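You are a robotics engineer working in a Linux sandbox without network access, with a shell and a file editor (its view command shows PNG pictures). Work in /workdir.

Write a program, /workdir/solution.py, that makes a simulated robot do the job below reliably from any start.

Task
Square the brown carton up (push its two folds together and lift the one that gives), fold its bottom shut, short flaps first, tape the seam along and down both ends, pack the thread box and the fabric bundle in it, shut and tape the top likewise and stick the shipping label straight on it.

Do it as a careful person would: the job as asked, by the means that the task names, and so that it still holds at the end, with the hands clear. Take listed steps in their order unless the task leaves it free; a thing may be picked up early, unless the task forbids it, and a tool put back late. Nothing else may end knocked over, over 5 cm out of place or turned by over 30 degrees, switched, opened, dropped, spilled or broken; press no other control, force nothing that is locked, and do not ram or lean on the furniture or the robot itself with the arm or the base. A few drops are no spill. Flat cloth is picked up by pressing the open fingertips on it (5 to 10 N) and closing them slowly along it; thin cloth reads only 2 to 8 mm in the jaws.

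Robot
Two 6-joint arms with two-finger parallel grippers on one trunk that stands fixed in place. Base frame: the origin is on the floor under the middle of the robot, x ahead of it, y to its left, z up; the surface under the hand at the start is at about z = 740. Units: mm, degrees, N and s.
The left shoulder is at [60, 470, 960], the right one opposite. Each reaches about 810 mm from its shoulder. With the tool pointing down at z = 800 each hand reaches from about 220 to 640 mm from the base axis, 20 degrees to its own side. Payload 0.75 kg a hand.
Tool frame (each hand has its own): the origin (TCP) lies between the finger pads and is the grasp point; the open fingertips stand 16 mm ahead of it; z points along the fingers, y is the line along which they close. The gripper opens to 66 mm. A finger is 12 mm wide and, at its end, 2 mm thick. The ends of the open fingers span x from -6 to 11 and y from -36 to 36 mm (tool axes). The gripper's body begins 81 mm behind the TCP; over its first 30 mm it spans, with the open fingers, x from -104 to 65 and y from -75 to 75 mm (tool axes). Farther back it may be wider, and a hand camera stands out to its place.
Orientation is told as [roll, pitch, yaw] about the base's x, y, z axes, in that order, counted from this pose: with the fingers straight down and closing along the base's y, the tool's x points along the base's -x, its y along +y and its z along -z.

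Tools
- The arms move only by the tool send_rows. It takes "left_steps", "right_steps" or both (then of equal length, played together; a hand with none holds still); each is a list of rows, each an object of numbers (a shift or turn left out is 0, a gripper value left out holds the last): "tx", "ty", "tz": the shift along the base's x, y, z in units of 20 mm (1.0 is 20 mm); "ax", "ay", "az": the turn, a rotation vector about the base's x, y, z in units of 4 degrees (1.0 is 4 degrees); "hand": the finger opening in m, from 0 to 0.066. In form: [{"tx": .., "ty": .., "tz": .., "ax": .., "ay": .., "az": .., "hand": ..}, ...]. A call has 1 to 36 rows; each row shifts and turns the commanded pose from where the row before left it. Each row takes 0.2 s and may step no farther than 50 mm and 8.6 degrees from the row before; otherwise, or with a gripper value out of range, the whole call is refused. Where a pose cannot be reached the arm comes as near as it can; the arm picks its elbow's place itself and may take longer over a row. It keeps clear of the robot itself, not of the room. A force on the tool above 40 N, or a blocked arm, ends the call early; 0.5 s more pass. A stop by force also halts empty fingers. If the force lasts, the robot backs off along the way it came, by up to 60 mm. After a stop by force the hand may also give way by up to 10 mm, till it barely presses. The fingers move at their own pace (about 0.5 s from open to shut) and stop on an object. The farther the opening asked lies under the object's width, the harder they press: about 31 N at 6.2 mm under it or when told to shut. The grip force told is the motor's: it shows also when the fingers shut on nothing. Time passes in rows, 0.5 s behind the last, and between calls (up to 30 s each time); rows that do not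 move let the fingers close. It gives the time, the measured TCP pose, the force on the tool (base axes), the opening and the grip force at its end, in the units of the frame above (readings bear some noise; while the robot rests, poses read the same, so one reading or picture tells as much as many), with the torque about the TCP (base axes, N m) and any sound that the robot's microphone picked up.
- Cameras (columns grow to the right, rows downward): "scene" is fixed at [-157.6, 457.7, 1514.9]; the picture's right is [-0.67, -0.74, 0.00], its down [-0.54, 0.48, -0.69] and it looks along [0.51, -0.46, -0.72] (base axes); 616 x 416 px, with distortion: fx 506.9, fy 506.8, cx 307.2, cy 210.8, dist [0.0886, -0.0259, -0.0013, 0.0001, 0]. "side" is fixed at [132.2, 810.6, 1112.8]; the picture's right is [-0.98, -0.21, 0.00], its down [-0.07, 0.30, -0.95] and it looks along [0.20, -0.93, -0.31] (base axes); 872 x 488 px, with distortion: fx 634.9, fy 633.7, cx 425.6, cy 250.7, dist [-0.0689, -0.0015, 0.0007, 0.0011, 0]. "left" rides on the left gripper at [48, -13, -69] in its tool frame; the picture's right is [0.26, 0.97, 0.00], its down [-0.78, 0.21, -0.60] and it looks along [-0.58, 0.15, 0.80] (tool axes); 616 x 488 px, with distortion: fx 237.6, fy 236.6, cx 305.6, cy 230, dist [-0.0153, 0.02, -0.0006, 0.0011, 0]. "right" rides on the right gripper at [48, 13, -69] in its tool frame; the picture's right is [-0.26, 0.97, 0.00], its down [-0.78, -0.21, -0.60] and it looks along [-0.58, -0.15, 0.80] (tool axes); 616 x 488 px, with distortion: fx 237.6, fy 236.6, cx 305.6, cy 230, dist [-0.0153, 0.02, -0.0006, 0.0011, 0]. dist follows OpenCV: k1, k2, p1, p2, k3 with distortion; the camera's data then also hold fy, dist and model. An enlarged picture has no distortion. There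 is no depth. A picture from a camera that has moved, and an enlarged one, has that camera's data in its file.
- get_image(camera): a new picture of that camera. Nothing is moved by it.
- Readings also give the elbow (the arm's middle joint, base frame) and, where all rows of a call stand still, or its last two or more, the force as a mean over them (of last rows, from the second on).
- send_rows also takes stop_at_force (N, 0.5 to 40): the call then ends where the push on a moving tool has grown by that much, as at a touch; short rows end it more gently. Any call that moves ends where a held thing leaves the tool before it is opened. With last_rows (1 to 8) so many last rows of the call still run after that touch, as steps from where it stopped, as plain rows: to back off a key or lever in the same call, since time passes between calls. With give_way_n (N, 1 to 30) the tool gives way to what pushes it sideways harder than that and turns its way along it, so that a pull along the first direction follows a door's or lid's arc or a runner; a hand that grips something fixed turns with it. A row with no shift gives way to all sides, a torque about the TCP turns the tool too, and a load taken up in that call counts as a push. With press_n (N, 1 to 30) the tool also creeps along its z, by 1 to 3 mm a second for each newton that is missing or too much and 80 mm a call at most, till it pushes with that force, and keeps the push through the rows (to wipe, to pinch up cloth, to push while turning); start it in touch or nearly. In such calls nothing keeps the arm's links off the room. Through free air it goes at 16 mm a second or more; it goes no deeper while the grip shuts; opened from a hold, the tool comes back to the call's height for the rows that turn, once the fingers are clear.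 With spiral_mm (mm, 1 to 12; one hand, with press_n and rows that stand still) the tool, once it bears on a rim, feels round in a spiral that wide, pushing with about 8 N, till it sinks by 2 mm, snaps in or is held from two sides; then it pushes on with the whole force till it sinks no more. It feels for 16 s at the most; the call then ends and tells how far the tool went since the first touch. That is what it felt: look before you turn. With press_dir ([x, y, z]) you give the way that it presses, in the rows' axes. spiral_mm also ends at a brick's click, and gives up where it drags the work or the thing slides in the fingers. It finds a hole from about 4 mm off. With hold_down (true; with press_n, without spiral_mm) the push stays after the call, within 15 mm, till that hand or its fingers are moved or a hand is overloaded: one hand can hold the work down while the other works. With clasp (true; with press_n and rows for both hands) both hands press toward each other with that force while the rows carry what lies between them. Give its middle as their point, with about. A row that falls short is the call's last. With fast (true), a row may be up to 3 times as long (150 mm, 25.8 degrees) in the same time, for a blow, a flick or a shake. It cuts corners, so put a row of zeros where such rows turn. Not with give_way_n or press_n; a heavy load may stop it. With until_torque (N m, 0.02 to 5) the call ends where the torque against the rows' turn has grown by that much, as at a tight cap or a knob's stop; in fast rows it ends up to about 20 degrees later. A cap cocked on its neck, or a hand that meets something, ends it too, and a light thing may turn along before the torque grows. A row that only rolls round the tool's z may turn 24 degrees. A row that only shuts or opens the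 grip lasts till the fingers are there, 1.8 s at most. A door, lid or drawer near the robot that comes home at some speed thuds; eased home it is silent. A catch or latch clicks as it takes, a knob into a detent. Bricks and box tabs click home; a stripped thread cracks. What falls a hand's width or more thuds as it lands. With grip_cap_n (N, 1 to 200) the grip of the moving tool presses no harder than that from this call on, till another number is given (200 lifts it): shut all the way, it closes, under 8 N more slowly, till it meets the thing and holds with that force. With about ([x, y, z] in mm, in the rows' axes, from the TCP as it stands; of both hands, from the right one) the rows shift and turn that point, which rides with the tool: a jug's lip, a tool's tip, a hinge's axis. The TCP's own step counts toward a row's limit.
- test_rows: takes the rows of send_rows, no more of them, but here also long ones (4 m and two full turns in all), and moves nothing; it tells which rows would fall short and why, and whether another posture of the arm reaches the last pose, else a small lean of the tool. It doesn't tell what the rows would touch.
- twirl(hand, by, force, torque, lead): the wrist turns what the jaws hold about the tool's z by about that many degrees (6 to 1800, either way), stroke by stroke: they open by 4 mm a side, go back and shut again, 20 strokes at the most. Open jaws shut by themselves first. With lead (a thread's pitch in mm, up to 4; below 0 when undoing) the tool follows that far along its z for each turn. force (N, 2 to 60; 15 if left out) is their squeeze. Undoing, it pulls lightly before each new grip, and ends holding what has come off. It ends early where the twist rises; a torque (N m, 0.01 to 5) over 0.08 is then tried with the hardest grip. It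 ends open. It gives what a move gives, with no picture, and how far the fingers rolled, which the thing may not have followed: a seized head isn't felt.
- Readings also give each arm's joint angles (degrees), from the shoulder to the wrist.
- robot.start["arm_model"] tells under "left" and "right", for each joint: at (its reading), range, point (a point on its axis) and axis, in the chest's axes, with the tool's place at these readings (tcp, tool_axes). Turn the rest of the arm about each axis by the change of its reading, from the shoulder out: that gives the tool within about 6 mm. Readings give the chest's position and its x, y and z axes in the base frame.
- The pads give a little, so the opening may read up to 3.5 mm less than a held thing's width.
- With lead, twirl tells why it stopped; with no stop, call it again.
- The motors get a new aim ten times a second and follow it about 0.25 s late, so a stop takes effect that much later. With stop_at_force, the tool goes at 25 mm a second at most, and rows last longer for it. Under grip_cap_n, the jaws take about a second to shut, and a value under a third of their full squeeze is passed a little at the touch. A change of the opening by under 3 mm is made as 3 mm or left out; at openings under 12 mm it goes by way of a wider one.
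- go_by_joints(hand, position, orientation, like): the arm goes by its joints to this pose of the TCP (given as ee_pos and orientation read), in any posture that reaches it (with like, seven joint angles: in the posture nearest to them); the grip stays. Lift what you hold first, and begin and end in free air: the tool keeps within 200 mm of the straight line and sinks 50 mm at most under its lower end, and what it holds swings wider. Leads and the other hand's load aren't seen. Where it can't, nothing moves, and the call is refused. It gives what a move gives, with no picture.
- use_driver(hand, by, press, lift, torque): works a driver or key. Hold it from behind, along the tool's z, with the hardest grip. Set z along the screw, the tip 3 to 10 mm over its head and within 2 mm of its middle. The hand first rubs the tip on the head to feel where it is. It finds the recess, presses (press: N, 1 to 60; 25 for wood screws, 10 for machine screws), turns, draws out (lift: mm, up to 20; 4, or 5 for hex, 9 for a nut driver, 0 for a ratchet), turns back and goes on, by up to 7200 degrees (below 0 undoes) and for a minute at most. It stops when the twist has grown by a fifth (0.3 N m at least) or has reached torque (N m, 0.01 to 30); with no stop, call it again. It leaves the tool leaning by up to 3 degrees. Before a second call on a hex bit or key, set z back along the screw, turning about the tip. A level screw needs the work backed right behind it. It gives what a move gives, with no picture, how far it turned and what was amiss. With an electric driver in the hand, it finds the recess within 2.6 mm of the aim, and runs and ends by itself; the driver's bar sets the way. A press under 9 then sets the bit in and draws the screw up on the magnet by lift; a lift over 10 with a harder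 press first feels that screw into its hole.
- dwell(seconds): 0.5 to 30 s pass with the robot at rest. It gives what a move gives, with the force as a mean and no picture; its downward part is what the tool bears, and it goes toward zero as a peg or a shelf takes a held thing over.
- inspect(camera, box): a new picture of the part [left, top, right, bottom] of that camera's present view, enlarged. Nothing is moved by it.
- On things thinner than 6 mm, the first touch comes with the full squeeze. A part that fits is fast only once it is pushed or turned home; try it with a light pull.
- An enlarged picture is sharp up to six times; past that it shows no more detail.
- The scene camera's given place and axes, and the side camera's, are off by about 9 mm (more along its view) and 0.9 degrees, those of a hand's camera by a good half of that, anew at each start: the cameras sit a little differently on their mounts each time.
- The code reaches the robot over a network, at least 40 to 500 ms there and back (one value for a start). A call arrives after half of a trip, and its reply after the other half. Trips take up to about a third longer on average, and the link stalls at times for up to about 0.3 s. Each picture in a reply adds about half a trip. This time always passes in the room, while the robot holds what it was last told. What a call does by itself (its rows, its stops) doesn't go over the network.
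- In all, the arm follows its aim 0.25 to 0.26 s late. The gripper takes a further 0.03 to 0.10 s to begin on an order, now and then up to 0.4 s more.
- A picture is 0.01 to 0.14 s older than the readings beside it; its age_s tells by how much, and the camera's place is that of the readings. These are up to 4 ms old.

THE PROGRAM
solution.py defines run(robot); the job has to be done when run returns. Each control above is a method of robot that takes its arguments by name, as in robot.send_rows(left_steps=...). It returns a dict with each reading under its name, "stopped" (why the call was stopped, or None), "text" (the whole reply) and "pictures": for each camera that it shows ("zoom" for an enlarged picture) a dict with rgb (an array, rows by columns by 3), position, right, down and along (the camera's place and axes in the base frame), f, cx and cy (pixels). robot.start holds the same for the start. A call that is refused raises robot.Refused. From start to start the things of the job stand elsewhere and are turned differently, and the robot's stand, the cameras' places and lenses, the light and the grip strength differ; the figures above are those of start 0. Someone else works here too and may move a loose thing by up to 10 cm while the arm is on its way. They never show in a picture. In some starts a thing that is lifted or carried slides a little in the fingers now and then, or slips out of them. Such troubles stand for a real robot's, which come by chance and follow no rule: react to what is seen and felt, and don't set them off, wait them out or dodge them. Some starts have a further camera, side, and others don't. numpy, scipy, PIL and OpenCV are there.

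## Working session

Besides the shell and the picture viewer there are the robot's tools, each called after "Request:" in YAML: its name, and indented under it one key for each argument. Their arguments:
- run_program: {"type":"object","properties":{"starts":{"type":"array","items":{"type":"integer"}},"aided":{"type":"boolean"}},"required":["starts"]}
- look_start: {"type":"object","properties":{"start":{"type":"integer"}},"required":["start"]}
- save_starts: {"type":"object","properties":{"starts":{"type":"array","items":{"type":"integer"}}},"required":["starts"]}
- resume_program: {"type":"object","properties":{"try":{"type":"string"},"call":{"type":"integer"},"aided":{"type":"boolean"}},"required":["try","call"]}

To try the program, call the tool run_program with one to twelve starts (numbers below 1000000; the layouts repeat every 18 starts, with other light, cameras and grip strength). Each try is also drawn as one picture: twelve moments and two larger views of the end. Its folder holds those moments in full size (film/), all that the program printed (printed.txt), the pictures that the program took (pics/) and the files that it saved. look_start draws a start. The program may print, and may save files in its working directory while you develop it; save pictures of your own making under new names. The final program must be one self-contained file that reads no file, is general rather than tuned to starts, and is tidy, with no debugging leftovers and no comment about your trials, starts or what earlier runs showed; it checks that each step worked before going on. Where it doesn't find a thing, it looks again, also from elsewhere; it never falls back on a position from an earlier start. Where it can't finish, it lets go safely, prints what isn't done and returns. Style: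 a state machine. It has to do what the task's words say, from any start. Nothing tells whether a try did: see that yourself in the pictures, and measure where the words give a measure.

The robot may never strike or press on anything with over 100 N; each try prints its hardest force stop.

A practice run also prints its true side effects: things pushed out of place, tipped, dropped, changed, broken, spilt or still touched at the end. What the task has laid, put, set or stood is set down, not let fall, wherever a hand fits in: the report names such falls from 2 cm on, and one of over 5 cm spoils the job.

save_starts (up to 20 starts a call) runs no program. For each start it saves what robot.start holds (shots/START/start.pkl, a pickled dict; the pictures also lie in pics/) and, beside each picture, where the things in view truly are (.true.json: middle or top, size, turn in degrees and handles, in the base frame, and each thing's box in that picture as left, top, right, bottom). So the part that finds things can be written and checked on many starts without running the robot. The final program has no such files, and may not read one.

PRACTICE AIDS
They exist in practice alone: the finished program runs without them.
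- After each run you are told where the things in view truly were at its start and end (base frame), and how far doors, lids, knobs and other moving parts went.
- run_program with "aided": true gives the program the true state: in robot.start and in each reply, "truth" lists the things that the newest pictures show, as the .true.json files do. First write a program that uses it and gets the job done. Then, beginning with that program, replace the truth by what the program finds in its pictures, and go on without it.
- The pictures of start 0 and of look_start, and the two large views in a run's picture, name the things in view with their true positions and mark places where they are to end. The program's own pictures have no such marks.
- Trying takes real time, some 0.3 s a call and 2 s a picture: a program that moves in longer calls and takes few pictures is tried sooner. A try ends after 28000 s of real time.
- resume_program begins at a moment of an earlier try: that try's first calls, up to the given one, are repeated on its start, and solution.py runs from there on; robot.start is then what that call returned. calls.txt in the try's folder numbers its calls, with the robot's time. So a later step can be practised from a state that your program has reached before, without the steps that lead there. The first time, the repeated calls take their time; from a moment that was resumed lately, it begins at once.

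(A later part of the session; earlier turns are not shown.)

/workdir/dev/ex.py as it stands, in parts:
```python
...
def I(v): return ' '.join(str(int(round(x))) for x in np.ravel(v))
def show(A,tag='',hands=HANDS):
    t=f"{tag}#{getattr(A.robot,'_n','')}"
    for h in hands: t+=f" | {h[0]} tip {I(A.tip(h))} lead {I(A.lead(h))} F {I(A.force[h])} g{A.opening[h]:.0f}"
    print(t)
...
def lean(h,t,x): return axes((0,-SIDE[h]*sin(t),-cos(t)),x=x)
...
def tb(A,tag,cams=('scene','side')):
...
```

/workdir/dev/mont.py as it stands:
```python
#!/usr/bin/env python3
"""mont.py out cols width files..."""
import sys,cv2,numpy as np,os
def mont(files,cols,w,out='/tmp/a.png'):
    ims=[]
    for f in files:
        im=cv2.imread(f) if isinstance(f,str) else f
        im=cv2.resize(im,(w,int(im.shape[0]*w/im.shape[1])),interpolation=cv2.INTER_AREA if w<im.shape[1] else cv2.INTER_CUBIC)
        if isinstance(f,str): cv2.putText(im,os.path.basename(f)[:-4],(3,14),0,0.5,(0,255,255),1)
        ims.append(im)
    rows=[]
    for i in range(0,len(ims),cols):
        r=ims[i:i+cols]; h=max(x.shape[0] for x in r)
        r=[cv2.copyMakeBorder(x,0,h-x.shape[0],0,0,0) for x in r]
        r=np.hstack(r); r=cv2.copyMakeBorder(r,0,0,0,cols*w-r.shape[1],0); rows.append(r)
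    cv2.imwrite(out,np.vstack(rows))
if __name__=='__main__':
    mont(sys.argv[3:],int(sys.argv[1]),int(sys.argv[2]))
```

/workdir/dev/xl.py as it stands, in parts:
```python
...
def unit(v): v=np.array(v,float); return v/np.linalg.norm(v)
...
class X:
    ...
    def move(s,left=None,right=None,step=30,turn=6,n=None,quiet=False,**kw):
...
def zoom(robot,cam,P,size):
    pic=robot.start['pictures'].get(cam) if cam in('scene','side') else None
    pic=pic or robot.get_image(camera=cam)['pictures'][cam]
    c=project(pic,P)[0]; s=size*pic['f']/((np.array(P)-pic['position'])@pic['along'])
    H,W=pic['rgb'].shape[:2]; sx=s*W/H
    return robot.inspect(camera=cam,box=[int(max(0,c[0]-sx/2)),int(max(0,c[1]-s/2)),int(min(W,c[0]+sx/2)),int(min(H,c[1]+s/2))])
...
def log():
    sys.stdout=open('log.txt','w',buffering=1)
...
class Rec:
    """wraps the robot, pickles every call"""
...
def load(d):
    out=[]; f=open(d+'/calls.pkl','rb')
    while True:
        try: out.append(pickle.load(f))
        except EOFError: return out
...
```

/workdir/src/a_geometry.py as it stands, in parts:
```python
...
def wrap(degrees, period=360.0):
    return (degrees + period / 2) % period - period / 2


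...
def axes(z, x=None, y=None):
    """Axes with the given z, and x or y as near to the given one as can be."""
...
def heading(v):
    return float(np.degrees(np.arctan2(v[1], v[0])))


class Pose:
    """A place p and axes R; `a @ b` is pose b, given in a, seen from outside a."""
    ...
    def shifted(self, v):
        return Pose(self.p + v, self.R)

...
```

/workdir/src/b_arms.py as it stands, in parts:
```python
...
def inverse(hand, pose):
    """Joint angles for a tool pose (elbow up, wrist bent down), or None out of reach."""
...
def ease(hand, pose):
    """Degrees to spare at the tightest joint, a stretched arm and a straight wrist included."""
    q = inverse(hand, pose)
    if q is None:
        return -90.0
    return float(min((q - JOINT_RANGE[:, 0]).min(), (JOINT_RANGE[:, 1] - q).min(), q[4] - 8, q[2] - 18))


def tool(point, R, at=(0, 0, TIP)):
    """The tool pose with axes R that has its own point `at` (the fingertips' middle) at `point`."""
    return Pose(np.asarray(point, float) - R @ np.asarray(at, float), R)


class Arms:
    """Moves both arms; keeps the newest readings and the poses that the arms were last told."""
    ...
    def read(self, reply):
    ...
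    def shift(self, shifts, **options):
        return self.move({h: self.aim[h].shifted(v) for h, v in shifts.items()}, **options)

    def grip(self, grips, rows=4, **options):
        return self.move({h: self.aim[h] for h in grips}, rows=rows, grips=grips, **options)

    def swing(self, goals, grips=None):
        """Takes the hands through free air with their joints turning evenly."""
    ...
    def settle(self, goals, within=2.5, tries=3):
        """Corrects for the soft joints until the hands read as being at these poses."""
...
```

View /tmp/a.png

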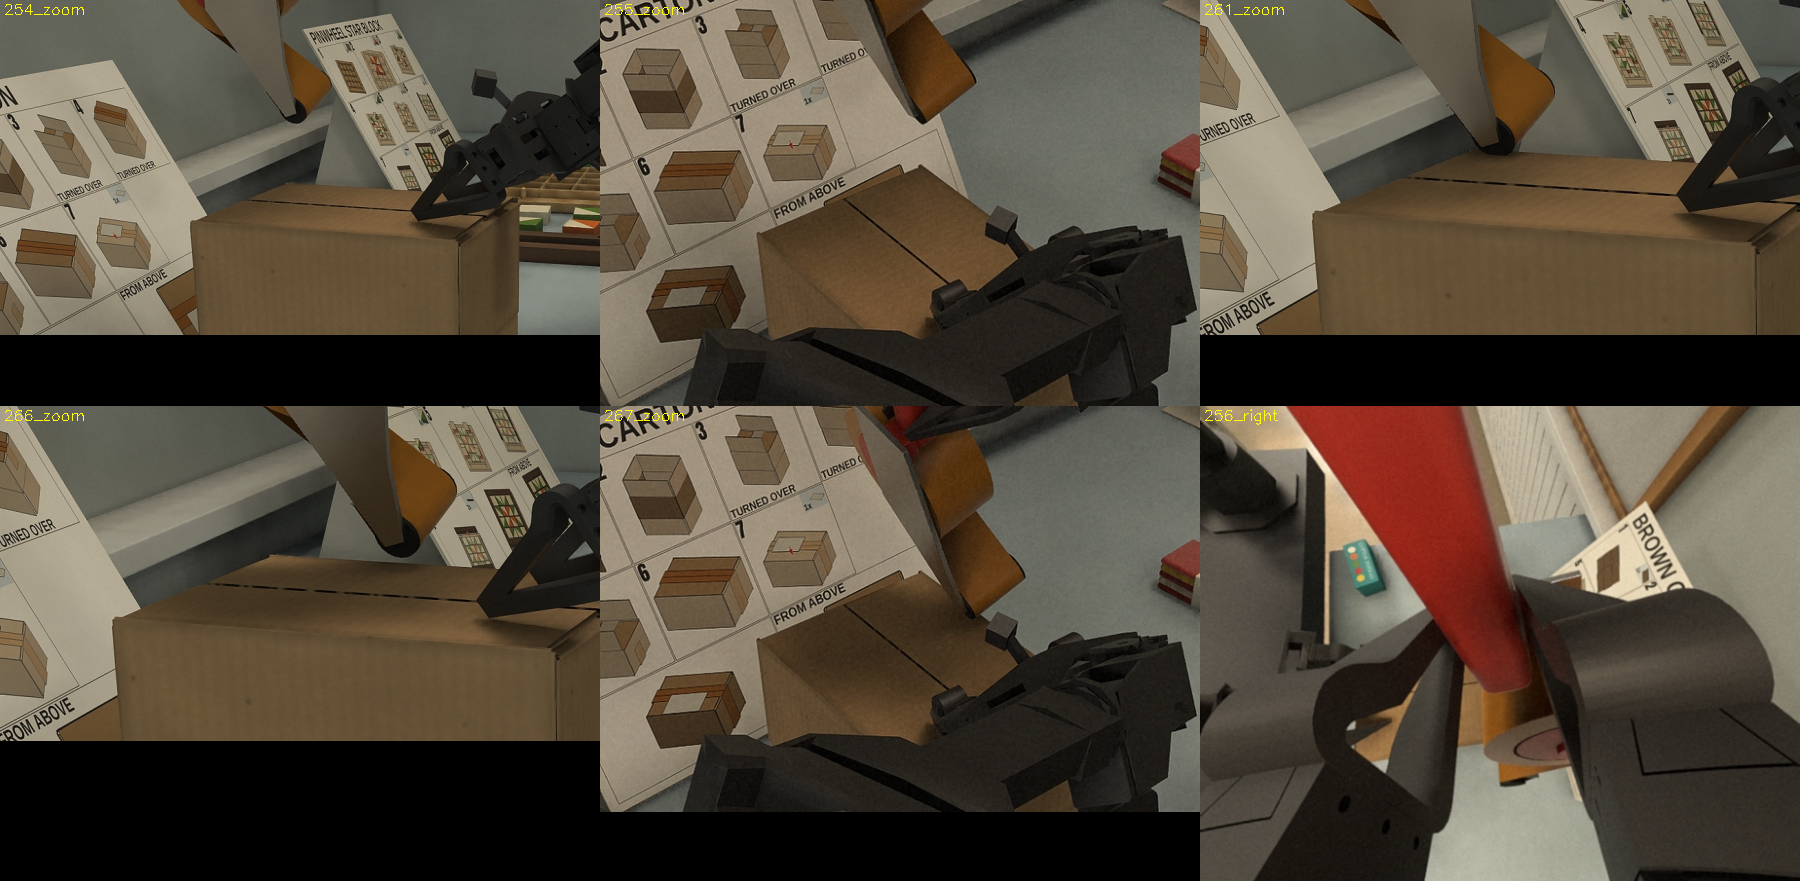

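```bash
cd /workdir; cat >> dev/ex.py <<'E'
GUNUP=np.array([[0,0,-1],[1,0,0],[0,-1,0.]]).T
ROLLER=vec(141.5,-50.5,0)
def gunpose(A,T,tag=''):
    """gun pose from truth (centre, handle point) and the closing axis; returns it and the tool's pose in it"""
    t=T.get('red tape gun')
    if t is None: print('     no gun'); return None,None
    c=vec(*t['centre']); d=c-vec(*t['handles'][0]); y=A.at['right'].R[:,1]
    z=unit(np.cross(d,y)); R=axes(z,x=d)@rz(-heading((88,17))); G=Pose(c,R); H=G.inv()@A.at['right']
    print('     gun',tag,'roller',I(G(ROLLER)),'x',I(100*R[:,0]),'z',I(100*R[:,2]),'tilt',t['tilt'],'tcp in gun',I(H.p),'alpha',I(heading((-H.R[2,2],H.R[0,2]))),'twist',I(np.degrees(np.arcsin(H.R[0,1]))))
    return G,H
E
python3 - <<'E'
import json
for t in json.load(open('/workdir/shots/0/pics/000_scene.true.json')):
    if 'gun' in t['name']: print(t)
E
cat > solution.py <<'E'
exec(open('/workdir/dev/ex.py').read())
def run(robot):
    log(); robot=Rec(robot); A=Arms(robot)
    def frame(tag,cams=('scene',)):
        T=tb(A,tag,cams); return T,Pose(T['B'].p+(0,0,54),rz(wrap(T['B'].yaw,180)))
    T,B=frame('start',('scene','side')); gunpose(A,T)
    A.grip({'right':0},grip_cap_n=12); A.shift({'right':(0,0,240)},step=12); show(A,'up',['right']); T,B=frame('',('scene','side')); gunpose(A,T)
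    A.grip({'right':0},grip_cap_n=200); robot.get_image(camera='right')
    A.shift({'right':(0,0,60)},step=15)
    HOLD=Pose((-57,-17,3),ry(-35)@DOWN)
    def hand(x,z,psi): return B@Pose((x,0,z),ry(psi)@GUNUP)@Pose(-ROLLER)@HOLD
    A.swing({'right':hand(90,80,-15).shifted((0,-120,0))}); g={'right':hand(90,55,-15)}; A.move(g); A.settle(g); show(A,'above'); T,_=frame('',('scene','side')); G,HOLD=gunpose(A,T)
    g={'right':hand(90,40,-15)}; A.move(g); A.settle(g); T,_=frame('',('scene','side')); gunpose(A,T)
    zoom(robot,'side',B((60,0,30)),260); robot.get_image(camera='right')
    A.shift({'right':(0,0,-55)},step=6); show(A,'down'); T,_=frame('',('scene','side')); gunpose(A,T); zoom(robot,'side',B((60,0,10)),160)
    A.shift({'right':-60*B.R[:,0]},step=5); show(A,'rolled'); T,_=frame('',('scene','side')); gunpose(A,T); zoom(robot,'side',B((60,0,10)),160); zoom(robot,'scene',B((30,0,30)),300)
    print(list(T))
E
```

```text
Traceback (most recent call last):
  File "<stdin>", line 3, in <module>
TypeError: string indices must be integers, not 'str'
```

Request:
resume_program:
  try: "038_start0"
  call: 199
  aided: true

```text
start 0: the program ran to its end; ended at 362 s after 36 calls; force stops 0; side effects: mo carton back bottom is still touched; mo carton front bottom is still touched; mo gun is still touched; picture: runs/039_start0/film.png
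truly, at the start (base frame, mm): brown carton middle [345.0, 10.0, 742.0], turned -90.0 degrees; thread box middle [261.0, 295.0, 762.0], turned -78.0 degrees; brown carton inside top [300.0, 10.0, 818.0], turned -90.0 degrees; fabric bundle middle [465.0, -490.0, 759.0], turned 2.0 degrees; shipping label middle [485.0, 275.0, 815.0], turned -90.0 degrees; label feeder middle [511.0, 275.0, 777.0], turned -90.0 degrees; brown carton back wall middle [345.0, -140.0, 751.0], turned to 178.0 degrees (shut 90.0, open 0.0); brown carton back bottom flap middle [256.0, -140.0, 751.0], turned to 0.0 degrees (shut 90.0, open 0.0); brown carton back top flap middle [434.0, -140.0, 751.0], turned to 0.0 degrees (shut 90.0, open 0.0); brown carton left top flap middle [430.0, 40.0, 748.0], turned to 0.0 degrees (shut 90.0, open 0.0); brown carton front bottom flap middle [256.0, 10.0, 742.0], turned to 0.0 degrees (shut 90.0, open 0.0); brown carton left wall middle [345.0, 40.0, 748.0], turned to 2.0 degrees (shut 90.0, open 0.0); brown carton front top flap middle [434.0, 10.0, 742.0], turned to 0.0 degrees (shut 90.0, open 0.0); brown carton left bottom flap middle [260.0, 40.0, 748.0], turned to 0.0 degrees (shut 90.0, open 0.0); red tape gun middle [374.0, -366.0, 769.0], turned 10.0 degrees; leaflet middle [704.0, -65.0, 873.0], turned -90.0 degrees
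truly, at the end (base frame, mm): brown carton middle [411.0, -114.0, 866.0], turned -4.0 degrees; thread box middle [261.0, 295.0, 762.0], turned -78.0 degrees; brown carton inside top [416.0, -37.0, 911.0], turned -4.0 degrees; fabric bundle middle [465.0, -490.0, 759.0], turned 2.0 degrees; shipping label middle [485.0, 275.0, 815.0], turned -90.0 degrees; brown carton left bottom flap middle [349.0, -33.0, 913.0], turned to 90.1 degrees (shut 90.0, open 0.0); brown carton left wall middle [311.0, -29.0, 866.0], turned to 88.9 degrees (shut 90.0, open 0.0); red tape gun middle [466.0, -42.0, 1080.0], turned -7.0 degrees; brown carton front bottom flap middle [414.0, -76.0, 917.0], turned to 90.3 degrees (shut 90.0, open 0.0); brown carton back bottom flap middle [422.0, 1.0, 917.0], turned to 90.3 degrees (shut 90.0, open 0.0); brown carton back wall middle [424.0, 39.0, 866.0], turned to 91.1 degrees (shut 90.0, open 0.0); brown carton right bottom flap middle [486.0, -42.0, 913.0], turned to 90.0 degrees (shut 90.0, open 0.0); brown carton left top flap middle [311.0, -29.0, 781.0], turned to -0.0 degrees (shut 90.0, open 0.0); brown carton back top flap middle [424.0, 38.0, 778.0], turned to 2.3 degrees (shut 90.0, open 0.0); brown carton right wall middle [524.0, -45.0, 866.0], turned to 88.9 degrees (shut 90.0, open 0.0); brown carton right top flap middle [524.0, -45.0, 781.0], turned to 0.0 degrees (shut 90.0, open 0.0)
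truly, parts that move: brown carton back wall turns from 90 (shut) to 0 (open) degrees: 178 at the start, 91 to 178 on the way, 91.1 at the end; brown carton back bottom flap turns from 90 (shut) to 0 (open) degrees: 0 at the start, 0 to 90.3 on the way, 90.3 at the end; brown carton back top flap turns from 90 (shut) to 0 (open) degrees: 0 at the start, 0 to 2.9 on the way, 2.3 at the end; brown carton left top flap turns from 90 (shut) to 0 (open) degrees: 0 at the start, 0 to 0 on the way, -0 at the end; brown carton front bottom flap turns from 90 (shut) to 0 (open) degrees: 0 at the start, 0 to 90.3 on the way, 90.3 at the end; brown carton left wall turns from 90 (shut) to 0 (open) degrees: 2 at the start, 2 to 89 on the way, 88.9 at the end; brown carton front top flap turns from 90 (shut) to 0 (open) degrees: 0 at the start, 0 to 4.1 on the way, 1.3 at the end; brown carton left bottom flap turns from 90 (shut) to 0 (open) degrees: 0 at the start, 0 to 90.1 on the way, 90.1 at the end
```

```bash
cd /workdir; cat runs/039_start0/log.txt; python3 dev/mont.py 3 600 runs/039_start0/pics/*zoom.png runs/039_start0/pics/*right.png
```

```text
   T start c 418 -40 866 x -100 7 0 z 0 0 -100 kbf=90 kw=91 fbf=90 ftf=4 lbf=90 lw=89 rbf=90
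     gun  roller 522 -392 769 x 99 16 0 z 0 0 100 tilt 0 tcp in gun -42 -18 -5 alpha 6 twist -1
up#4 | r tip 332 -391 972 lead 4 2 16 F 1 0 -12 g22
   T  c 418 -40 866 x -100 7 0 z 0 0 -100 kbf=90 kw=91 fbf=90 ftf=4 lbf=90 lw=89 rbf=90 rw=89
     gun  roller 494 -399 884 x 81 13 -57 z 56 10 82 tilt 35 tcp in gun -48 -17 -6 alpha 37 twist 0
above#14 | l tip 357 -37 919 lead 0 0 0 F 0 -1 20 g66 | r tip 493 -33 1159 lead -6 -4 27 F 14 10 5 g22
   T  c 418 -40 866 x -100 7 0 z 0 0 -100 kbf=90 kw=91 fbf=90 ftf=4 lbf=90 lw=89 rbf=90 rw=89
     gun  roller 502 -48 975 x 23 1 -97 z -6 -100 -3 tilt 91 tcp in gun -49 -17 -7 alpha 37 twist -1
   T  c 418 -40 866 x -100 7 0 z 0 0 -100 kbf=90 kw=91 fbf=90 ftf=4 lbf=90 lw=89 rbf=90 rw=89
     gun  roller 507 -49 960 x 25 -4 -97 z -7 -100 2 tilt 89 tcp in gun -49 -18 -6 alpha 36 twist -1
  !! 25 ['heardrip']
down#25 | l tip 357 -37 919 lead 0 0 0 F 0 -1 20 g66 | r tip 492 -22 1113 lead 0 -2 -5 F 12 8 17 g22
   T  c 418 -36 866 x -100 7 0 z 0 0 -100 kbf=90 ktf=3 kw=91 fbf=90 lbf=90 lw=89 rbf=90 rw=89
     gun  roller 508 -44 930 x 27 -3 -96 z -8 -100 0 tilt 90 tcp in gun -48 -18 -6 alpha 35 twist -1
  !! 30 ['heardrip, rip']
rolled#30 | l tip 357 -37 919 lead 0 0 0 F -1 0 19 g66 | r tip 439 -21 1111 lead -6 1 -3 F 14 8 14 g22
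   T  c 418 -38 866 x -100 7 0 z 0 0 -100 kbf=90 ktf=2 kw=91 fbf=90 lbf=90 lw=89 rbf=90 rw=89
     gun  roller 463 -43 930 x 32 -3 -95 z -7 -100 1 tilt 89 tcp in gun -48 -17 -6 alpha 35 twist 0
['brown carton', 'thread box', 'brown carton inside', 'fabric bundle', 'shipping label', 'brown carton left bottom flap', 'brown carton left wall', 'red tape gun', 'brown carton front bottom flap', 'brown carton back bottom flap', 'brown carton back wall', 'brown carton right bottom flap', 'brown carton left top flap', 'brown carton back top flap', 'brown carton right wall', 'brown carton right top flap', 'B']
```

View /tmp/a.png

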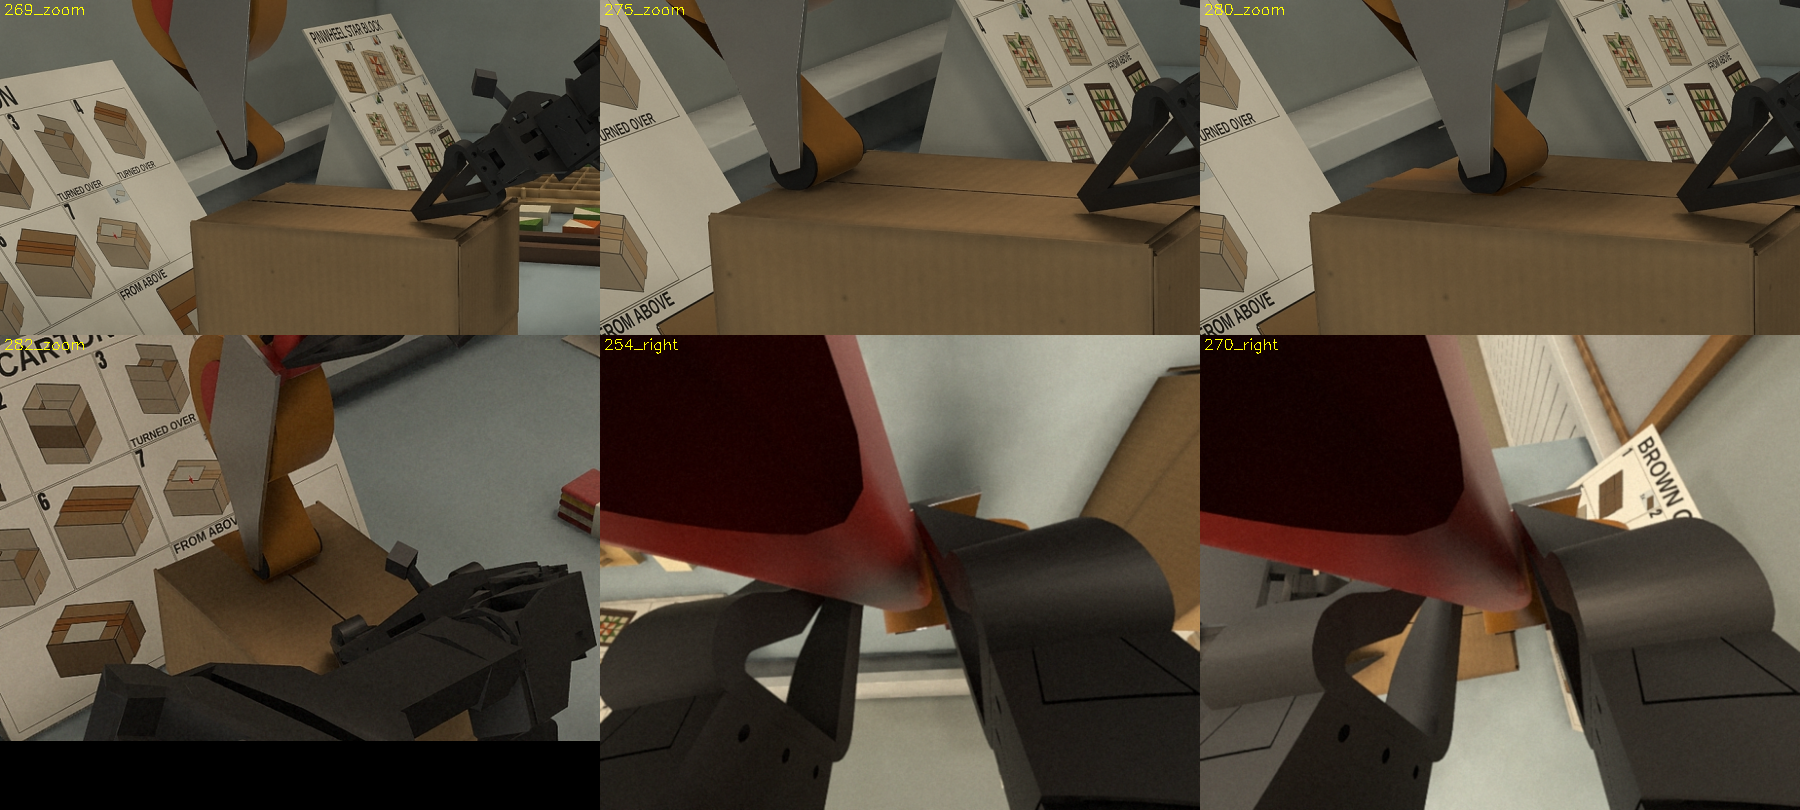

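```bash
cd /workdir
cat >> dev/ex.py <<'E'
_play=Arms.play; _init=Arms.__init__
def _rec_play(s,*a,**k):
    r=_play(s,*a,**k)
    with open('/workdir/dev/aims.pkl','ab') as f: pickle.dump((s.reply['t'],{h:s.at[h].p for h in HANDS},{h:(s.aim[h].p,s.aim[h].R) for h in HANDS}),f)
    return r
def _rec_init(s,robot):
    _init(s,robot); t=robot.start['t']; best=None
    if t>1 and os.path.exists('/workdir/dev/aims.pkl'):
        f=open('/workdir/dev/aims.pkl','rb')
        while True:
            try: e=pickle.load(f)
            except Exception: break
            d=max(np.linalg.norm(e[1][h]-s.at[h].p) for h in HANDS); sc=abs(e[0]-t)+d
            if abs(e[0]-t)<12 and d<6 and (best is None or sc<=best[0]): best=(sc,e)
        if best: s.aim={h:Pose(*best[1][2][h]) for h in HANDS}
        print('aim restored',best and round(best[0],1))
Arms.play=_rec_play; Arms.__init__=_rec_init
E
cat > solution.py <<'E'
exec(open('/workdir/dev/ex.py').read())
def run(robot):
    log(); robot=Rec(robot); A=Arms(robot)
    A.aim['right']=A.aim['right'].shifted((-6,1,-3)); A.aim['left']=A.aim['left'].shifted((-3,5,-22))
    def frame(tag,cams=('scene','side')):
        T=tb(A,tag,cams); return T,Pose(T['B'].p+(0,0,54),rz(wrap(T['B'].yaw,180)))
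    def see(tag,x=0,z=10):
        show(A,tag); T,_=frame(''); gunpose(A,T); zoom(robot,'side',B((x,0,z)),200)
    T,B=frame('start'); G,HOLD=gunpose(A,T)
    def hand(x,z,psi): return B@Pose((x,0,z),ry(psi)@GUNUP)@Pose(-ROLLER)@HOLD
    print(I(A.aim['right'].p),I(hand(35,12,-15).p))
    A.move({'right':hand(-15,9,-10)},step=5); see('mid')
    side=B@tool((20,52,0),lean('left',40,-EY)); print(ease('left',side))
    A.shift({'left':(-30,10,55)},step=12); see('left off')
    A.move({'left':[A.aim['left'].shifted((0,110,10)),side.shifted((0,50,50)),side.shifted((0,0,15))]}); A.settle({'left':side.shifted((0,0,15))},within=5); A.shift({'left':(0,0,-45)},step=8); see('left on')
    if not A.move({'right':[hand(-70,9,-30),hand(-110,9,-45)]},step=5,spin=3): return
    see('edge',-80)
    if not A.move({'right':[hand(-118,8,-52),hand(-119,0,-60),hand(-114,-15,-60),hand(-114,-50,-60)]},step=5,spin=3): return
    see('wall',-100,-20)
    for psi in (-45,-35,-25,-15):
        ok=A.move({'right':hand(-114,-50,psi)},spin=2); see(f'cut {psi}',-100,-20)
        if not ok: break
    A.shift({'right':(-40,0,0)},step=8); see('off',-100,-20)
E
```

```text
(no output)
```

Request:
resume_program:
  try: "039_start0"
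  call: 229
  aided: true

```text
start 0: the program ran to its end; ended at 381 s after 21 calls; force stops 0; side effects: mo carton back is still touched; mo gun is still touched; picture: runs/040_start0/film.png
truly, at the start (base frame, mm): brown carton middle [345.0, 10.0, 742.0], turned -90.0 degrees; thread box middle [261.0, 295.0, 762.0], turned -78.0 degrees; brown carton inside top [300.0, 10.0, 818.0], turned -90.0 degrees; fabric bundle middle [465.0, -490.0, 759.0], turned 2.0 degrees; shipping label middle [485.0, 275.0, 815.0], turned -90.0 degrees; label feeder middle [511.0, 275.0, 777.0], turned -90.0 degrees; brown carton back wall middle [345.0, -140.0, 751.0], turned to 178.0 degrees (shut 90.0, open 0.0); brown carton back bottom flap middle [256.0, -140.0, 751.0], turned to 0.0 degrees (shut 90.0, open 0.0); brown carton back top flap middle [434.0, -140.0, 751.0], turned to 0.0 degrees (shut 90.0, open 0.0); brown carton left top flap middle [430.0, 40.0, 748.0], turned to 0.0 degrees (shut 90.0, open 0.0); brown carton front bottom flap middle [256.0, 10.0, 742.0], turned to 0.0 degrees (shut 90.0, open 0.0); brown carton left wall middle [345.0, 40.0, 748.0], turned to 2.0 degrees (shut 90.0, open 0.0); brown carton front top flap middle [434.0, 10.0, 742.0], turned to 0.0 degrees (shut 90.0, open 0.0); brown carton left bottom flap middle [260.0, 40.0, 748.0], turned to 0.0 degrees (shut 90.0, open 0.0); red tape gun middle [374.0, -366.0, 769.0], turned 10.0 degrees; leaflet middle [704.0, -65.0, 873.0], turned -90.0 degrees
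truly, at the end (base frame, mm): brown carton middle [411.0, -114.0, 866.0], turned -4.0 degrees; thread box middle [261.0, 295.0, 762.0], turned -78.0 degrees; brown carton inside top [416.0, -37.0, 911.0], turned -4.0 degrees; fabric bundle middle [465.0, -490.0, 759.0], turned 2.0 degrees; shipping label middle [485.0, 275.0, 815.0], turned -90.0 degrees; red tape gun middle [281.0, -26.0, 1068.0], turned -9.0 degrees; brown carton back wall middle [424.0, 39.0, 866.0], turned to 91.1 degrees (shut 90.0, open 0.0); brown carton back bottom flap middle [422.0, 1.0, 917.0], turned to 90.3 degrees (shut 90.0, open 0.0); brown carton left bottom flap middle [349.0, -33.0, 913.0], turned to 90.0 degrees (shut 90.0, open 0.0); brown carton left wall middle [311.0, -29.0, 866.0], turned to 88.9 degrees (shut 90.0, open 0.0); brown carton front bottom flap middle [413.0, -76.0, 917.0], turned to 90.3 degrees (shut 90.0, open 0.0); brown carton back top flap middle [424.0, 38.0, 778.0], turned to 2.2 degrees (shut 90.0, open 0.0); brown carton right bottom flap middle [486.0, -42.0, 913.0], turned to 90.0 degrees (shut 90.0, open 0.0); brown carton left top flap middle [311.0, -29.0, 781.0], turned to -0.0 degrees (shut 90.0, open 0.0); brown carton right wall middle [524.0, -45.0, 866.0], turned to 88.9 degrees (shut 90.0, open 0.0); brown carton right top flap middle [524.0, -45.0, 782.0], turned to 0.0 degrees (shut 90.0, open 0.0)
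truly, parts that move: brown carton back wall turns from 90 (shut) to 0 (open) degrees: 178 at the start, 91.1 to 178 on the way, 91.1 at the end; brown carton back bottom flap turns from 90 (shut) to 0 (open) degrees: 0 at the start, 0 to 90.3 on the way, 90.3 at the end; brown carton back top flap turns from 90 (shut) to 0 (open) degrees: 0 at the start, 0 to 2.9 on the way, 2.2 at the end; brown carton left top flap turns from 90 (shut) to 0 (open) degrees: 0 at the start, 0 to 0 on the way, -0 at the end; brown carton front bottom flap turns from 90 (shut) to 0 (open) degrees: 0 at the start, 0 to 90.3 on the way, 90.3 at the end; brown carton left wall turns from 90 (shut) to 0 (open) degrees: 2 at the start, 2 to 88.9 on the way, 88.9 at the end; brown carton front top flap turns from 90 (shut) to 0 (open) degrees: 0 at the start, 0 to 3.9 on the way, 1.9 at the end; brown carton left bottom flap turns from 90 (shut) to 0 (open) degrees: 0 at the start, 0 to 90.1 on the way, 90 at the end
```

```bash
cd /workdir; cat runs/040_start0/log.txt; python3 dev/mont.py 3 600 runs/040_start0/pics/*zoom.png
```

```text
   T start c 418 -38 866 x -100 7 0 z 0 0 -100 kbf=90 ktf=2 kw=91 fbf=90 ftf=2 lbf=90 lw=89 rbf=90 rw=89
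     gun  roller 463 -43 930 x 32 -3 -95 z -7 -100 1 tilt 89 tcp in gun -48 -17 -6 alpha 35 twist 0
429 -32 1117 436 -33 1124
  !! 3 ['heardrip']
mid#3 | l tip 357 -37 919 lead -3 5 -22 F 0 -1 19 g66 | r tip 413 -19 1114 lead -7 1 -1 F 11 7 12 g22
   T  c 418 -38 866 x -100 7 0 z 0 0 -100 kbf=90 ktf=2 kw=91 fbf=90 lbf=90 lw=89 rbf=90 rw=89
     gun  roller 408 -40 930 x 16 -3 -99 z -9 -100 1 tilt 89 tcp in gun -48 -17 -6 alpha 34 twist 0
35.63658781203697
left off#8 | l tip 323 -22 923 lead 0 1 28 F 4 -15 -4 g66 | r tip 412 -18 1114 lead -6 1 -1 F 10 6 11 g22
   T  c 418 -38 866 x -100 7 0 z 0 0 -100 kbf=90 ktf=2 kw=91 fbf=90 lbf=90 lw=89 rbf=90 rw=89
     gun  roller 409 -40 930 x 17 -3 -98 z -9 -100 1 tilt 89 tcp in gun -49 -17 -6 alpha 34 twist 1
  !! 13 ['left hand ourow 14 (row 14: joint 6 at its end (1 is at the shoulder); short by 4.0 mm and 3']
  !! 14 ['left hand ourow 1 (row 1: joint 6 at its end (1 is at the shoulder); short by 14.0 mm and 5.']
left on#15 | l tip 386 69 917 lead -2 4 -9 F 1 0 6 g66 | r tip 410 -18 1114 lead 0 0 0 F 6 3 10 g22
   T  c 418 -38 866 x -100 7 0 z 0 0 -100 kbf=90 ktf=2 kw=91 fbf=90 lbf=90 lw=89 rbf=90 rw=89
     gun  roller 408 -40 930 x 17 -3 -98 z -8 -100 1 tilt 89 tcp in gun -49 -18 -6 alpha 34 twist 1
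  !! 20 ['heardrip, rip, rip, rip']
  !! 21 ['right hand orow 1 (row 1: joint 6 at its end (1 is at the shoulder); short by 6.0 mm and 1.0']
```

View /tmp/a.png

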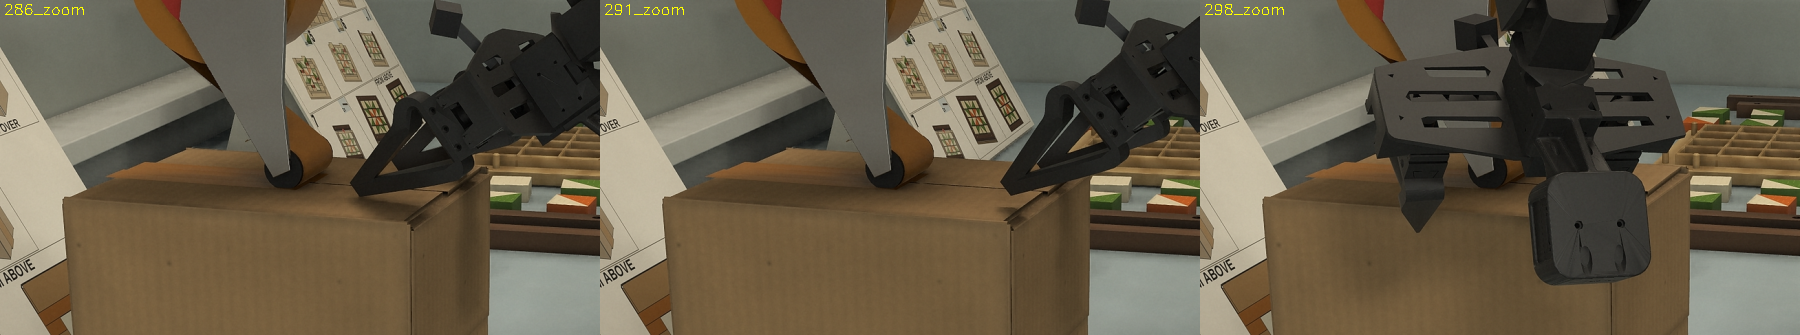

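```bash
cd /workdir; python3 - <<'E'
import sys; sys.path.insert(0,'dev')
from xl import *
c=load('runs/040_start0')
for i,(n,kw,o) in enumerate(c):
    if n=='send_rows':
        print(i,o['left_joint angles'],o['right_joint angles'],[v for k,v in o.items() if 'out of reach' in k])
print(c[0][2].keys())
import pickle
s=pickle.load(open('shots/0/start.pkl','rb'))
print([(j['range']) for j in s['arm_model']['right']['joints']] if isinstance(s['arm_model']['right'],dict) and 'joints' in s['arm_model']['right'] else s['arm_model']['right'])
c=load('runs/037_start0')
print([v for n,kw,o in c for k,v in o.items() if 'out of reach' in k],[o['left_joint angles'] for n,kw,o in c if any('out of reach' in k for k in o)])
E
```

```text
3 [75.6, 36.8, 0.0, 76.2, -59.7, 60.3, -79.8] [41.2, 12.0, 0.0, 79.0, 42.1, 48.2, 113.8] []
8 [78.5, 33.7, 0.0, 78.7, -54.9, 65.0, -81.9] [41.2, 12.0, 0.0, 79.1, 42.3, 48.2, 113.8] []
13 [51.9, 7.8, 0.0, 109.8, -7.6, 20.3, -174.1] [41.2, 11.9, 0.0, 79.2, 42.3, 48.2, 113.9] ['row 14 (row 14: joint 6 at its end (1 is at the shoulder); short by 4.0 mm and 3.0 degrees)']
14 [51.9, 7.8, 0.0, 109.5, -7.2, 20.2, -174.0] [41.3, 11.9, 0.0, 79.2, 42.3, 48.2, 113.9] ['row 1 (row 1: joint 6 at its end (1 is at the shoulder); short by 14.0 mm and 5.0 degrees)']
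15 [51.8, 11.8, 0.0, 112.5, -10.6, 12.3, -171.3] [41.3, 11.8, 0.0, 79.2, 42.3, 48.2, 113.9] []
20 [51.8, 12.0, 0.0, 112.7, -10.7, 12.1, -171.3] [72.6, -6.6, 0.0, 112.1, -35.0, 15.8, 172.6] []
21 [51.8, 12.0, 0.0, 112.7, -10.7, 12.1, -171.3] [72.8, -6.6, 0.0, 112.1, -35.3, 15.9, 172.8] ['row 1 (row 1: joint 6 at its end (1 is at the shoulder); short by 6.0 mm and 1.0 degrees)']
dict_keys(['stopped', 'text', 't', 'left_ee_pos', 'left_orientation', 'left_ft_force', 'left_ft_torque', 'left_grip_width', 'left_grasp_force', 'left_joint angles', 'left_elbow', 'right_ee_pos', 'right_orientation', 'right_ft_force', 'right_ft_torque', 'right_grip_width', 'right_grasp_force', 'right_joint angles', 'right_elbow', "right joints allow a turn about the tool's z of", 'chest position', 'chest axes', 'heard', 'stops so far', 'truth', 'arm_model', 'pictures'])
{'at': [51.72, 15.78, 0.0, 74.01, -0.05, 90.99, 51.61], 'range': [[-175.0, 175.0], [-104.0, 70.0], [0.0, 0.0], [2.0, 178.0], [-175.0, 175.0], [-105.0, 126.0], [-175.0, 175.0]], 'point': [[60.0, -470.0, -48.0], [60.0, -470.0, 0.0], [60.0, -470.0, 0.0], [146.0, -361.0, 272.5], [270.0, -204.0, 273.2], [331.9, -125.5, 273.6], [331.1, -126.7, 168.9]], 'axis': [[0.0, 0.0, 1.0], [-0.785, 0.6195, 0.0], [0.0, 0.0, 0.0], [-0.785, 0.6195, 0.0], [0.6195, 0.785, 0.0037], [-0.785, 0.6195, -0.0009], [-0.0077, -0.0112, -0.9999]], 'slides': [False, False, False, False, False, False, False], 'tcp': [330.4, -127.7, 73.9], 'tool_axes': [[-1.0, -0.0011, 0.007], [-0.0011, 0.9999, -0.0112], [-0.0069, -0.0112, -0.9999]]}
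["row 1 (row 1: the arm can't take that pose from this posture; short by 0.0 mm and 4.0 degrees)"] [[81.4, 47.0, 0.0, 79.1, -89.5, 87.3, -126.3]]
```

```bash
cd /workdir
cat > /tmp/t.py <<'E'
exec(open('/workdir/dev/ex.py').read())
def dense(keys,n=8):
    out=[]
    for a,b in zip(keys,keys[1:]): out+=[np.array(a)+(np.array(b)-a)*i/n for i in range(n)]
    return out+[np.array(keys[-1])]
def check(h,poses):
    q=[inverse(h,p) for p in poses]
    if any(a is None for a in q): return None
    q=np.array(q); q=np.degrees(np.unwrap(np.radians(q),axis=0)); return q
for flip in (0,180):
 for al in (36,45):
  HOLD=Pose((-48,-17,-6),ry(-al)@DOWN@rz(flip))
  def hand(B,x,z,psi): return B@Pose((x,0,z),ry(psi)@GUNUP)@Pose(-ROLLER)@HOLD
  keys=[(121,-30,10),(121,0,10),(105,12,5),(-20,12,0),(-105,12,-20),(-121,0,-55),(-121,-55,-55),(-121,-55,-25)]
  for yaw in (10,0,-15,-25,-35):
    s=f'flip {flip} al {al} yaw {yaw}: '
    for cx,cy in ((400,-40),(380,-90)):
      for top in (920,844):
        B=Pose((cx,cy,top),rz(yaw)); q=check('right',[hand(B,*p) for p in dense(keys)])
        s+=' | '+('-' if q is None else f'el{q[:,2].min():.0f} q4 {q[:,3].min():.0f}..{q[:,3].max():.0f} q5>{q[:,4].min():.0f} q6 {q[:,5].min():.0f}..{q[:,5].max():.0f}')
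    print(s)
E
python3 /tmp/t.py
```

```text
flip 0 al 36 yaw 10:  | - | - | - | -
flip 0 al 36 yaw 0:  | - | - | - | el26 q4 -226..57 q5>5 q6 92..372
flip 0 al 36 yaw -15:  | el15 q4 -94..47 q5>20 q6 128..239 | el46 q4 -105..52 q5>15 q6 115..257 | el50 q4 -94..51 q5>20 q6 120..243 | el64 q4 -105..56 q5>13 q6 107..262
flip 0 al 36 yaw -25:  | el53 q4 -84..47 q5>32 q6 129..231 | el67 q4 -92..54 q5>18 q6 116..247 | el68 q4 -85..51 q5>30 q6 121..237 | el80 q4 -93..59 q5>16 q6 108..255
flip 0 al 36 yaw -35:  | el68 q4 -77..45 q5>34 q6 132..226 | el75 q4 -81..57 q5>20 q6 117..243 | el82 q4 -79..50 q5>32 q6 124..233 | el90 q4 -83..62 q5>17 q6 108..251
flip 0 al 45 yaw 10:  | - | - | - | -
flip 0 al 45 yaw 0:  | - | - | - | -
flip 0 al 45 yaw -15:  | - | el27 q4 -89..40 q5>23 q6 128..243 | el32 q4 -81..41 q5>33 q6 130..232 | el54 q4 -89..44 q5>23 q6 119..248
flip 0 al 45 yaw -25:  | el36 q4 -73..36 q5>43 q6 140..221 | el56 q4 -79..41 q5>33 q6 129..233 | el56 q4 -75..40 q5>42 q6 131..228 | el71 q4 -80..45 q5>30 q6 121..241
flip 0 al 45 yaw -35:  | el55 q4 -68..34 q5>49 q6 143..216 | el63 q4 -71..40 q5>34 q6 133..228 | el72 q4 -70..38 q5>46 q6 136..223 | el81 q4 -73..45 q5>31 q6 124..236
flip 180 al 36 yaw 10:  | - | - | - | -
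flip 180 al 36 yaw 0:  | - | - | - | el26 q4 -226..57 q5>5 q6 -88..192
flip 180 al 36 yaw -15:  | el15 q4 -94..47 q5>20 q6 -52..59 | el46 q4 -105..52 q5>15 q6 -65..77 | el50 q4 -94..51 q5>20 q6 -60..63 | el64 q4 -105..56 q5>13 q6 -73..82
flip 180 al 36 yaw -25:  | el53 q4 -84..47 q5>32 q6 -51..51 | el67 q4 -92..54 q5>18 q6 -64..67 | el68 q4 -85..51 q5>30 q6 -59..57 | el80 q4 -93..59 q5>16 q6 -72..75
flip 180 al 36 yaw -35:  | el68 q4 -77..45 q5>34 q6 -48..46 | el75 q4 -81..57 q5>20 q6 -63..63 | el82 q4 -79..50 q5>32 q6 -56..53 | el90 q4 -83..62 q5>17 q6 -72..71
flip 180 al 45 yaw 10:  | - | - | - | -
flip 180 al 45 yaw 0:  | - | - | - | -
flip 180 al 45 yaw -15:  | - | el27 q4 -89..40 q5>23 q6 -52..63 | el32 q4 -81..41 q5>33 q6 -50..52 | el54 q4 -89..44 q5>23 q6 -61..68
flip 180 al 45 yaw -25:  | el36 q4 -73..36 q5>43 q6 -40..41 | el56 q4 -79..41 q5>33 q6 -51..53 | el56 q4 -75..40 q5>42 q6 -49..48 | el71 q4 -80..45 q5>30 q6 -59..61
flip 180 al 45 yaw -35:  | el55 q4 -68..34 q5>49 q6 -37..36 | el63 q4 -71..40 q5>34 q6 -47..48 | el72 q4 -70..38 q5>46 q6 -44..43 | el81 q4 -73..45 q5>31 q6 -56..56
```

```bash
cd /workdir
for i in 028 031 032; do echo "== $i"; sed -n '2,40p' runs/${i}_start0/solution.py | cut -c1-260; done; sed -n '90,100p' runs/028_start0/calls.txt; tail -4 runs/028_start0/log.txt; head -3 runs/029_start0/log.txt
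```

```text
== 028
def run(robot):
    log(); robot=Rec(robot); A=Arms(robot)
    T=tb(A,'start'); c=T['B'].p
    R=axes((cos(30),0,-sin(30)),x=(0,0,-1))
    g={h:Pose(c+(-103,SIDE[h]*106.7,39),R).turned((0,0,-SIDE[h]*12),c+(-46,SIDE[h]*105,0)) for h in HANDS}
    print([ease(h,g[h]) for h in HANDS])
    A.swing({h:p.shifted((-55,0,110)) for h,p in g.items()},grips={'left':50,'right':50})
    pre={h:p.shifted(-55*R[:,2]-(0,SIDE[h]*6,0)) for h,p in g.items()}; A.move(pre); A.settle(pre); show(A,'before')
    if not A.shift({h:55*R[:,2] for h in HANDS},step=10): return show(A)
    A.settle(g); A.grip({'left':0,'right':0},rows=5); show(A,'pinched'); tb(A,'',('side',))
    B=Pose(c); rel={h:B.inv()@A.aim[h] for h in HANDS}
    def m(s):
        a=90*s; p=c+(vec(340,-15,0)-c)*s; p[2]=740+126.5*sin(a)+78.5*cos(a)+(14 if 0<s<1 else 0); return Pose(p,ry(a))
    moves=[Pose(c+(0,0,20))]+[m(s) for s in np.arange(1,12)/12]+[m(1).shifted((0,0,14)),m(1).shifted((0,0,0))]
    print('ease',[[int(ease(h,m@rel[h])) for m in moves] for h in HANDS])
    for part in(moves[:6],moves[6:-1],moves[-1:]):
        ok=A.move({h:[m@rel[h] for m in part] for h in HANDS},step=14,spin=4); show(A,'carried'); tb(A,'')
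        if not ok: return
    A.grip({'left':40,'right':40}); A.shift({h:(0,SIDE[h]*10,45) for h in HANDS}); T=tb(A,'stood'); c=T['B'].p
    if abs(T['B'].R[2,2])<0.98: return
    zh=c[2]+46.5
    def f(h,a,r=58): return tool((c[0],c[1]+SIDE[h]*(105-r*sin(a)+3.5*cos(a)),zh+r*cos(a)+3.5*sin(a)),lean(h,25,(0,-SIDE[h],0)),(6,0,TIP))
    g={h:f(h,0).shifted((0,SIDE[h]*35,0)) for h in HANDS}
    A.swing({h:p.shifted((0,0,70)) for h,p in g.items()},grips={'left':30,'right':30}); A.move(g); A.settle(g)
    for top in(90,120,140):
        A.move({h:[f(h,a) for a in np.arange(0 if top==90 else 50,top+1,10)] for h in HANDS},step=10); show(A,f'fold {top}'); tb(A,'')
        zoom(robot,'scene',c+(0,0,50),400)
        A.move({h:[f(h,a) for a in np.arange(top,20,-20)] for h in HANDS},step=14); tb(A,'rest')
== 031
def run(robot):
    log(); robot=Rec(robot); A=Arms(robot)
    A.shift({h:(0,SIDE[h]*10,90) for h in HANDS})
    T=tb(A,'start'); c=T['B'].p
    zh=c[2]+46.5
    def f(h,a,r=60):
        R=lean(h,18,(0,-SIDE[h],0))@rz(55*SIDE[h])
        return tool((c[0],c[1]+SIDE[h]*(105-r*sin(a)+3.5*cos(a)),zh+r*cos(a)+3.5*sin(a)),R,(2,0,TIP))
    print([[int(ease(h,f(h,a))) for a in(0,90,135)] for h in HANDS])
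    g={h:f(h,40) for h in HANDS}
    A.swing({h:p.shifted((0,0,60)) for h,p in g.items()},grips={'left':0,'right':0}); A.move(g); A.settle(g)
    for hold in(0,3,10,30):
        if not A.move({h:[f(h,a).shifted((0,0,-6)) for a in np.arange(50,141,10)] for h in HANDS},step=10): return
        show(A,f'hold {hold}')
        if hold: robot.dwell(seconds=hold)
        tb(A,'',('scene',))
        if hold==0: zoom(robot,'scene',c+(0,0,50),400)
        A.move({h:[f(h,a) for a in np.arange(130,30,-20)] for h in HANDS},step=14); tb(A,'rest',('scene',))
    robot.dwell(seconds=30); tb(A,'later',('scene',))
== 032
def run(robot):
    log(); robot=Rec(robot); A=Arms(robot)
    A.shift({h:(0,SIDE[h]*30,90) for h in HANDS})
    T=tb(A,'start'); c=T['B'].p; yaw=T['B'].yaw-90
    B=Pose(c,rz(yaw-90))   # frame that is upright at the end: x along the seam, left flap +y
    def pin(h,x,t,out): 
        s=SIDE[h]; return Pose((x,s*76.7,107),axes((sin(t),0,-cos(t)),x=(-1,0,0))).turned((-s*out,0,0),vec(0,s*75,50))
    rel={'left':pin('left',-35,35,10),'right':pin('right',20,0,14)}
    g={h:B@rel[h] for h in HANDS}
    out={h:B.R@vec(0,SIDE[h]*12,0) for h in HANDS}; pre={h:p.shifted(vec(0,0,60)-out[h]) for h,p in g.items()}
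    moves=[Pose(c+(vec(420,-30,c[2])-c)*s+(0,0,12),rz((yaw-90)*(1-s))) for s in np.arange(10)/9]; moves.append(moves[-1].shifted((0,0,-16)))
    print('ease',[[int(ease(h,pre[h]))]+[int(ease(h,m@rel[h])) for m in moves] for h in HANDS])
    if not A.swing(pre,grips={'left':66,'right':66}): return show(A)
    A.settle(pre); show(A,'before')
    if not A.shift({h:(0,0,-60) for h in HANDS},step=10): return show(A)
    A.shift(out)
    A.settle(g); A.grip({'left':0,'right':0},rows=5); show(A,'pinched'); tb(A,'',('side',))
    if min(A.opening.values())<1: return
    rel={h:B.inv()@A.aim[h] for h in HANDS}
    ok=A.move({h:[m@rel[h] for m in moves] for h in HANDS},step=14,spin=4); show(A,'carried')
    if not ok: return
    A.grip({'left':50,'right':50}); A.shift({h:-50*A.at[h].R[:,2] for h in HANDS}); T=tb(A,'stood'); c=T['B'].p
    zh=c[2]+50.5
    def f(h,a,r=58): return tool((c[0],c[1]+SIDE[h]*(75-r*sin(a)+3.5*cos(a)),zh+r*cos(a)+3.5*sin(a)),lean(h,40,(0,-SIDE[h],0)),(6,0,TIP))
    g={h:f(h,0).shifted((0,SIDE[h]*35,0)) for h in HANDS}
    A.swing({h:p.shifted((0,0,60)) for h,p in g.items()},grips={'left':50,'right':50}); A.move(g); A.settle(g)
    for lo,top in((0,20),(20,40),(40,60),(60,90)):
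        ok=A.move({h:[f(h,a,58) for a in np.arange(lo,top+1,10)] for h in HANDS},step=6); show(A,f'fold {top}'); T=tb(A,'',('scene',))
        if not ok or top==90: zoom(robot,'scene',c+(0,0,50),400)
        if not ok: return
90 112.0 s get_image
91 112.1 s get_image
92 116.8 s send_rows
93 116.8 s get_image
94 117.0 s get_image
95 117.1 s get_image
96 117.3 s inspect
97 120.7 s send_rows
98 120.8 s get_image
99 121.0 s get_image
   T rest c 339 -16 866 x -3 100 0 z 0 0 -100 kw=93 lbf=51 lw=87 rbf=48 rw=87
fold 140#45 | l tip 345 39 899 lead 0 0 0 F -2 0 -6 g30 | r tip 340 -72 920 lead 0 0 0 F -8 -7 0 g30 stopped in row 20 (right hand): the force on the tool passed its limit at 40 N (the readings are from after the stop); the commanded pose is now the measured one 
   T  c 344 -16 866 x -3 100 0 z 0 0 -100 ktf=3 kw=92 lbf=110 lw=88 rbf=86 rw=88
   T rest c 341 -16 866 x -3 100 0 z 0 0 -100 kw=92 lbf=63 lw=88 rbf=53 rw=88
   T start c 341 -10 866 x -5 100 0 z 0 0 -100 kw=92 lbf=72 lw=88 rbf=49 rw=88
ease [[42, 38, 43, 43, 36, 31, 28, 28, 31, 37, 44, 42], [13, 13, 25, 38, 53, 55, 55, 56, 53, 49, 43, 43]]
before#7 | l tip 431 53 1004 lead -4 4 14 F 17 -12 3 g56 | r tip 242 -34 1010 lead -1 0 -4 F -3 -12 -4 g56  
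```

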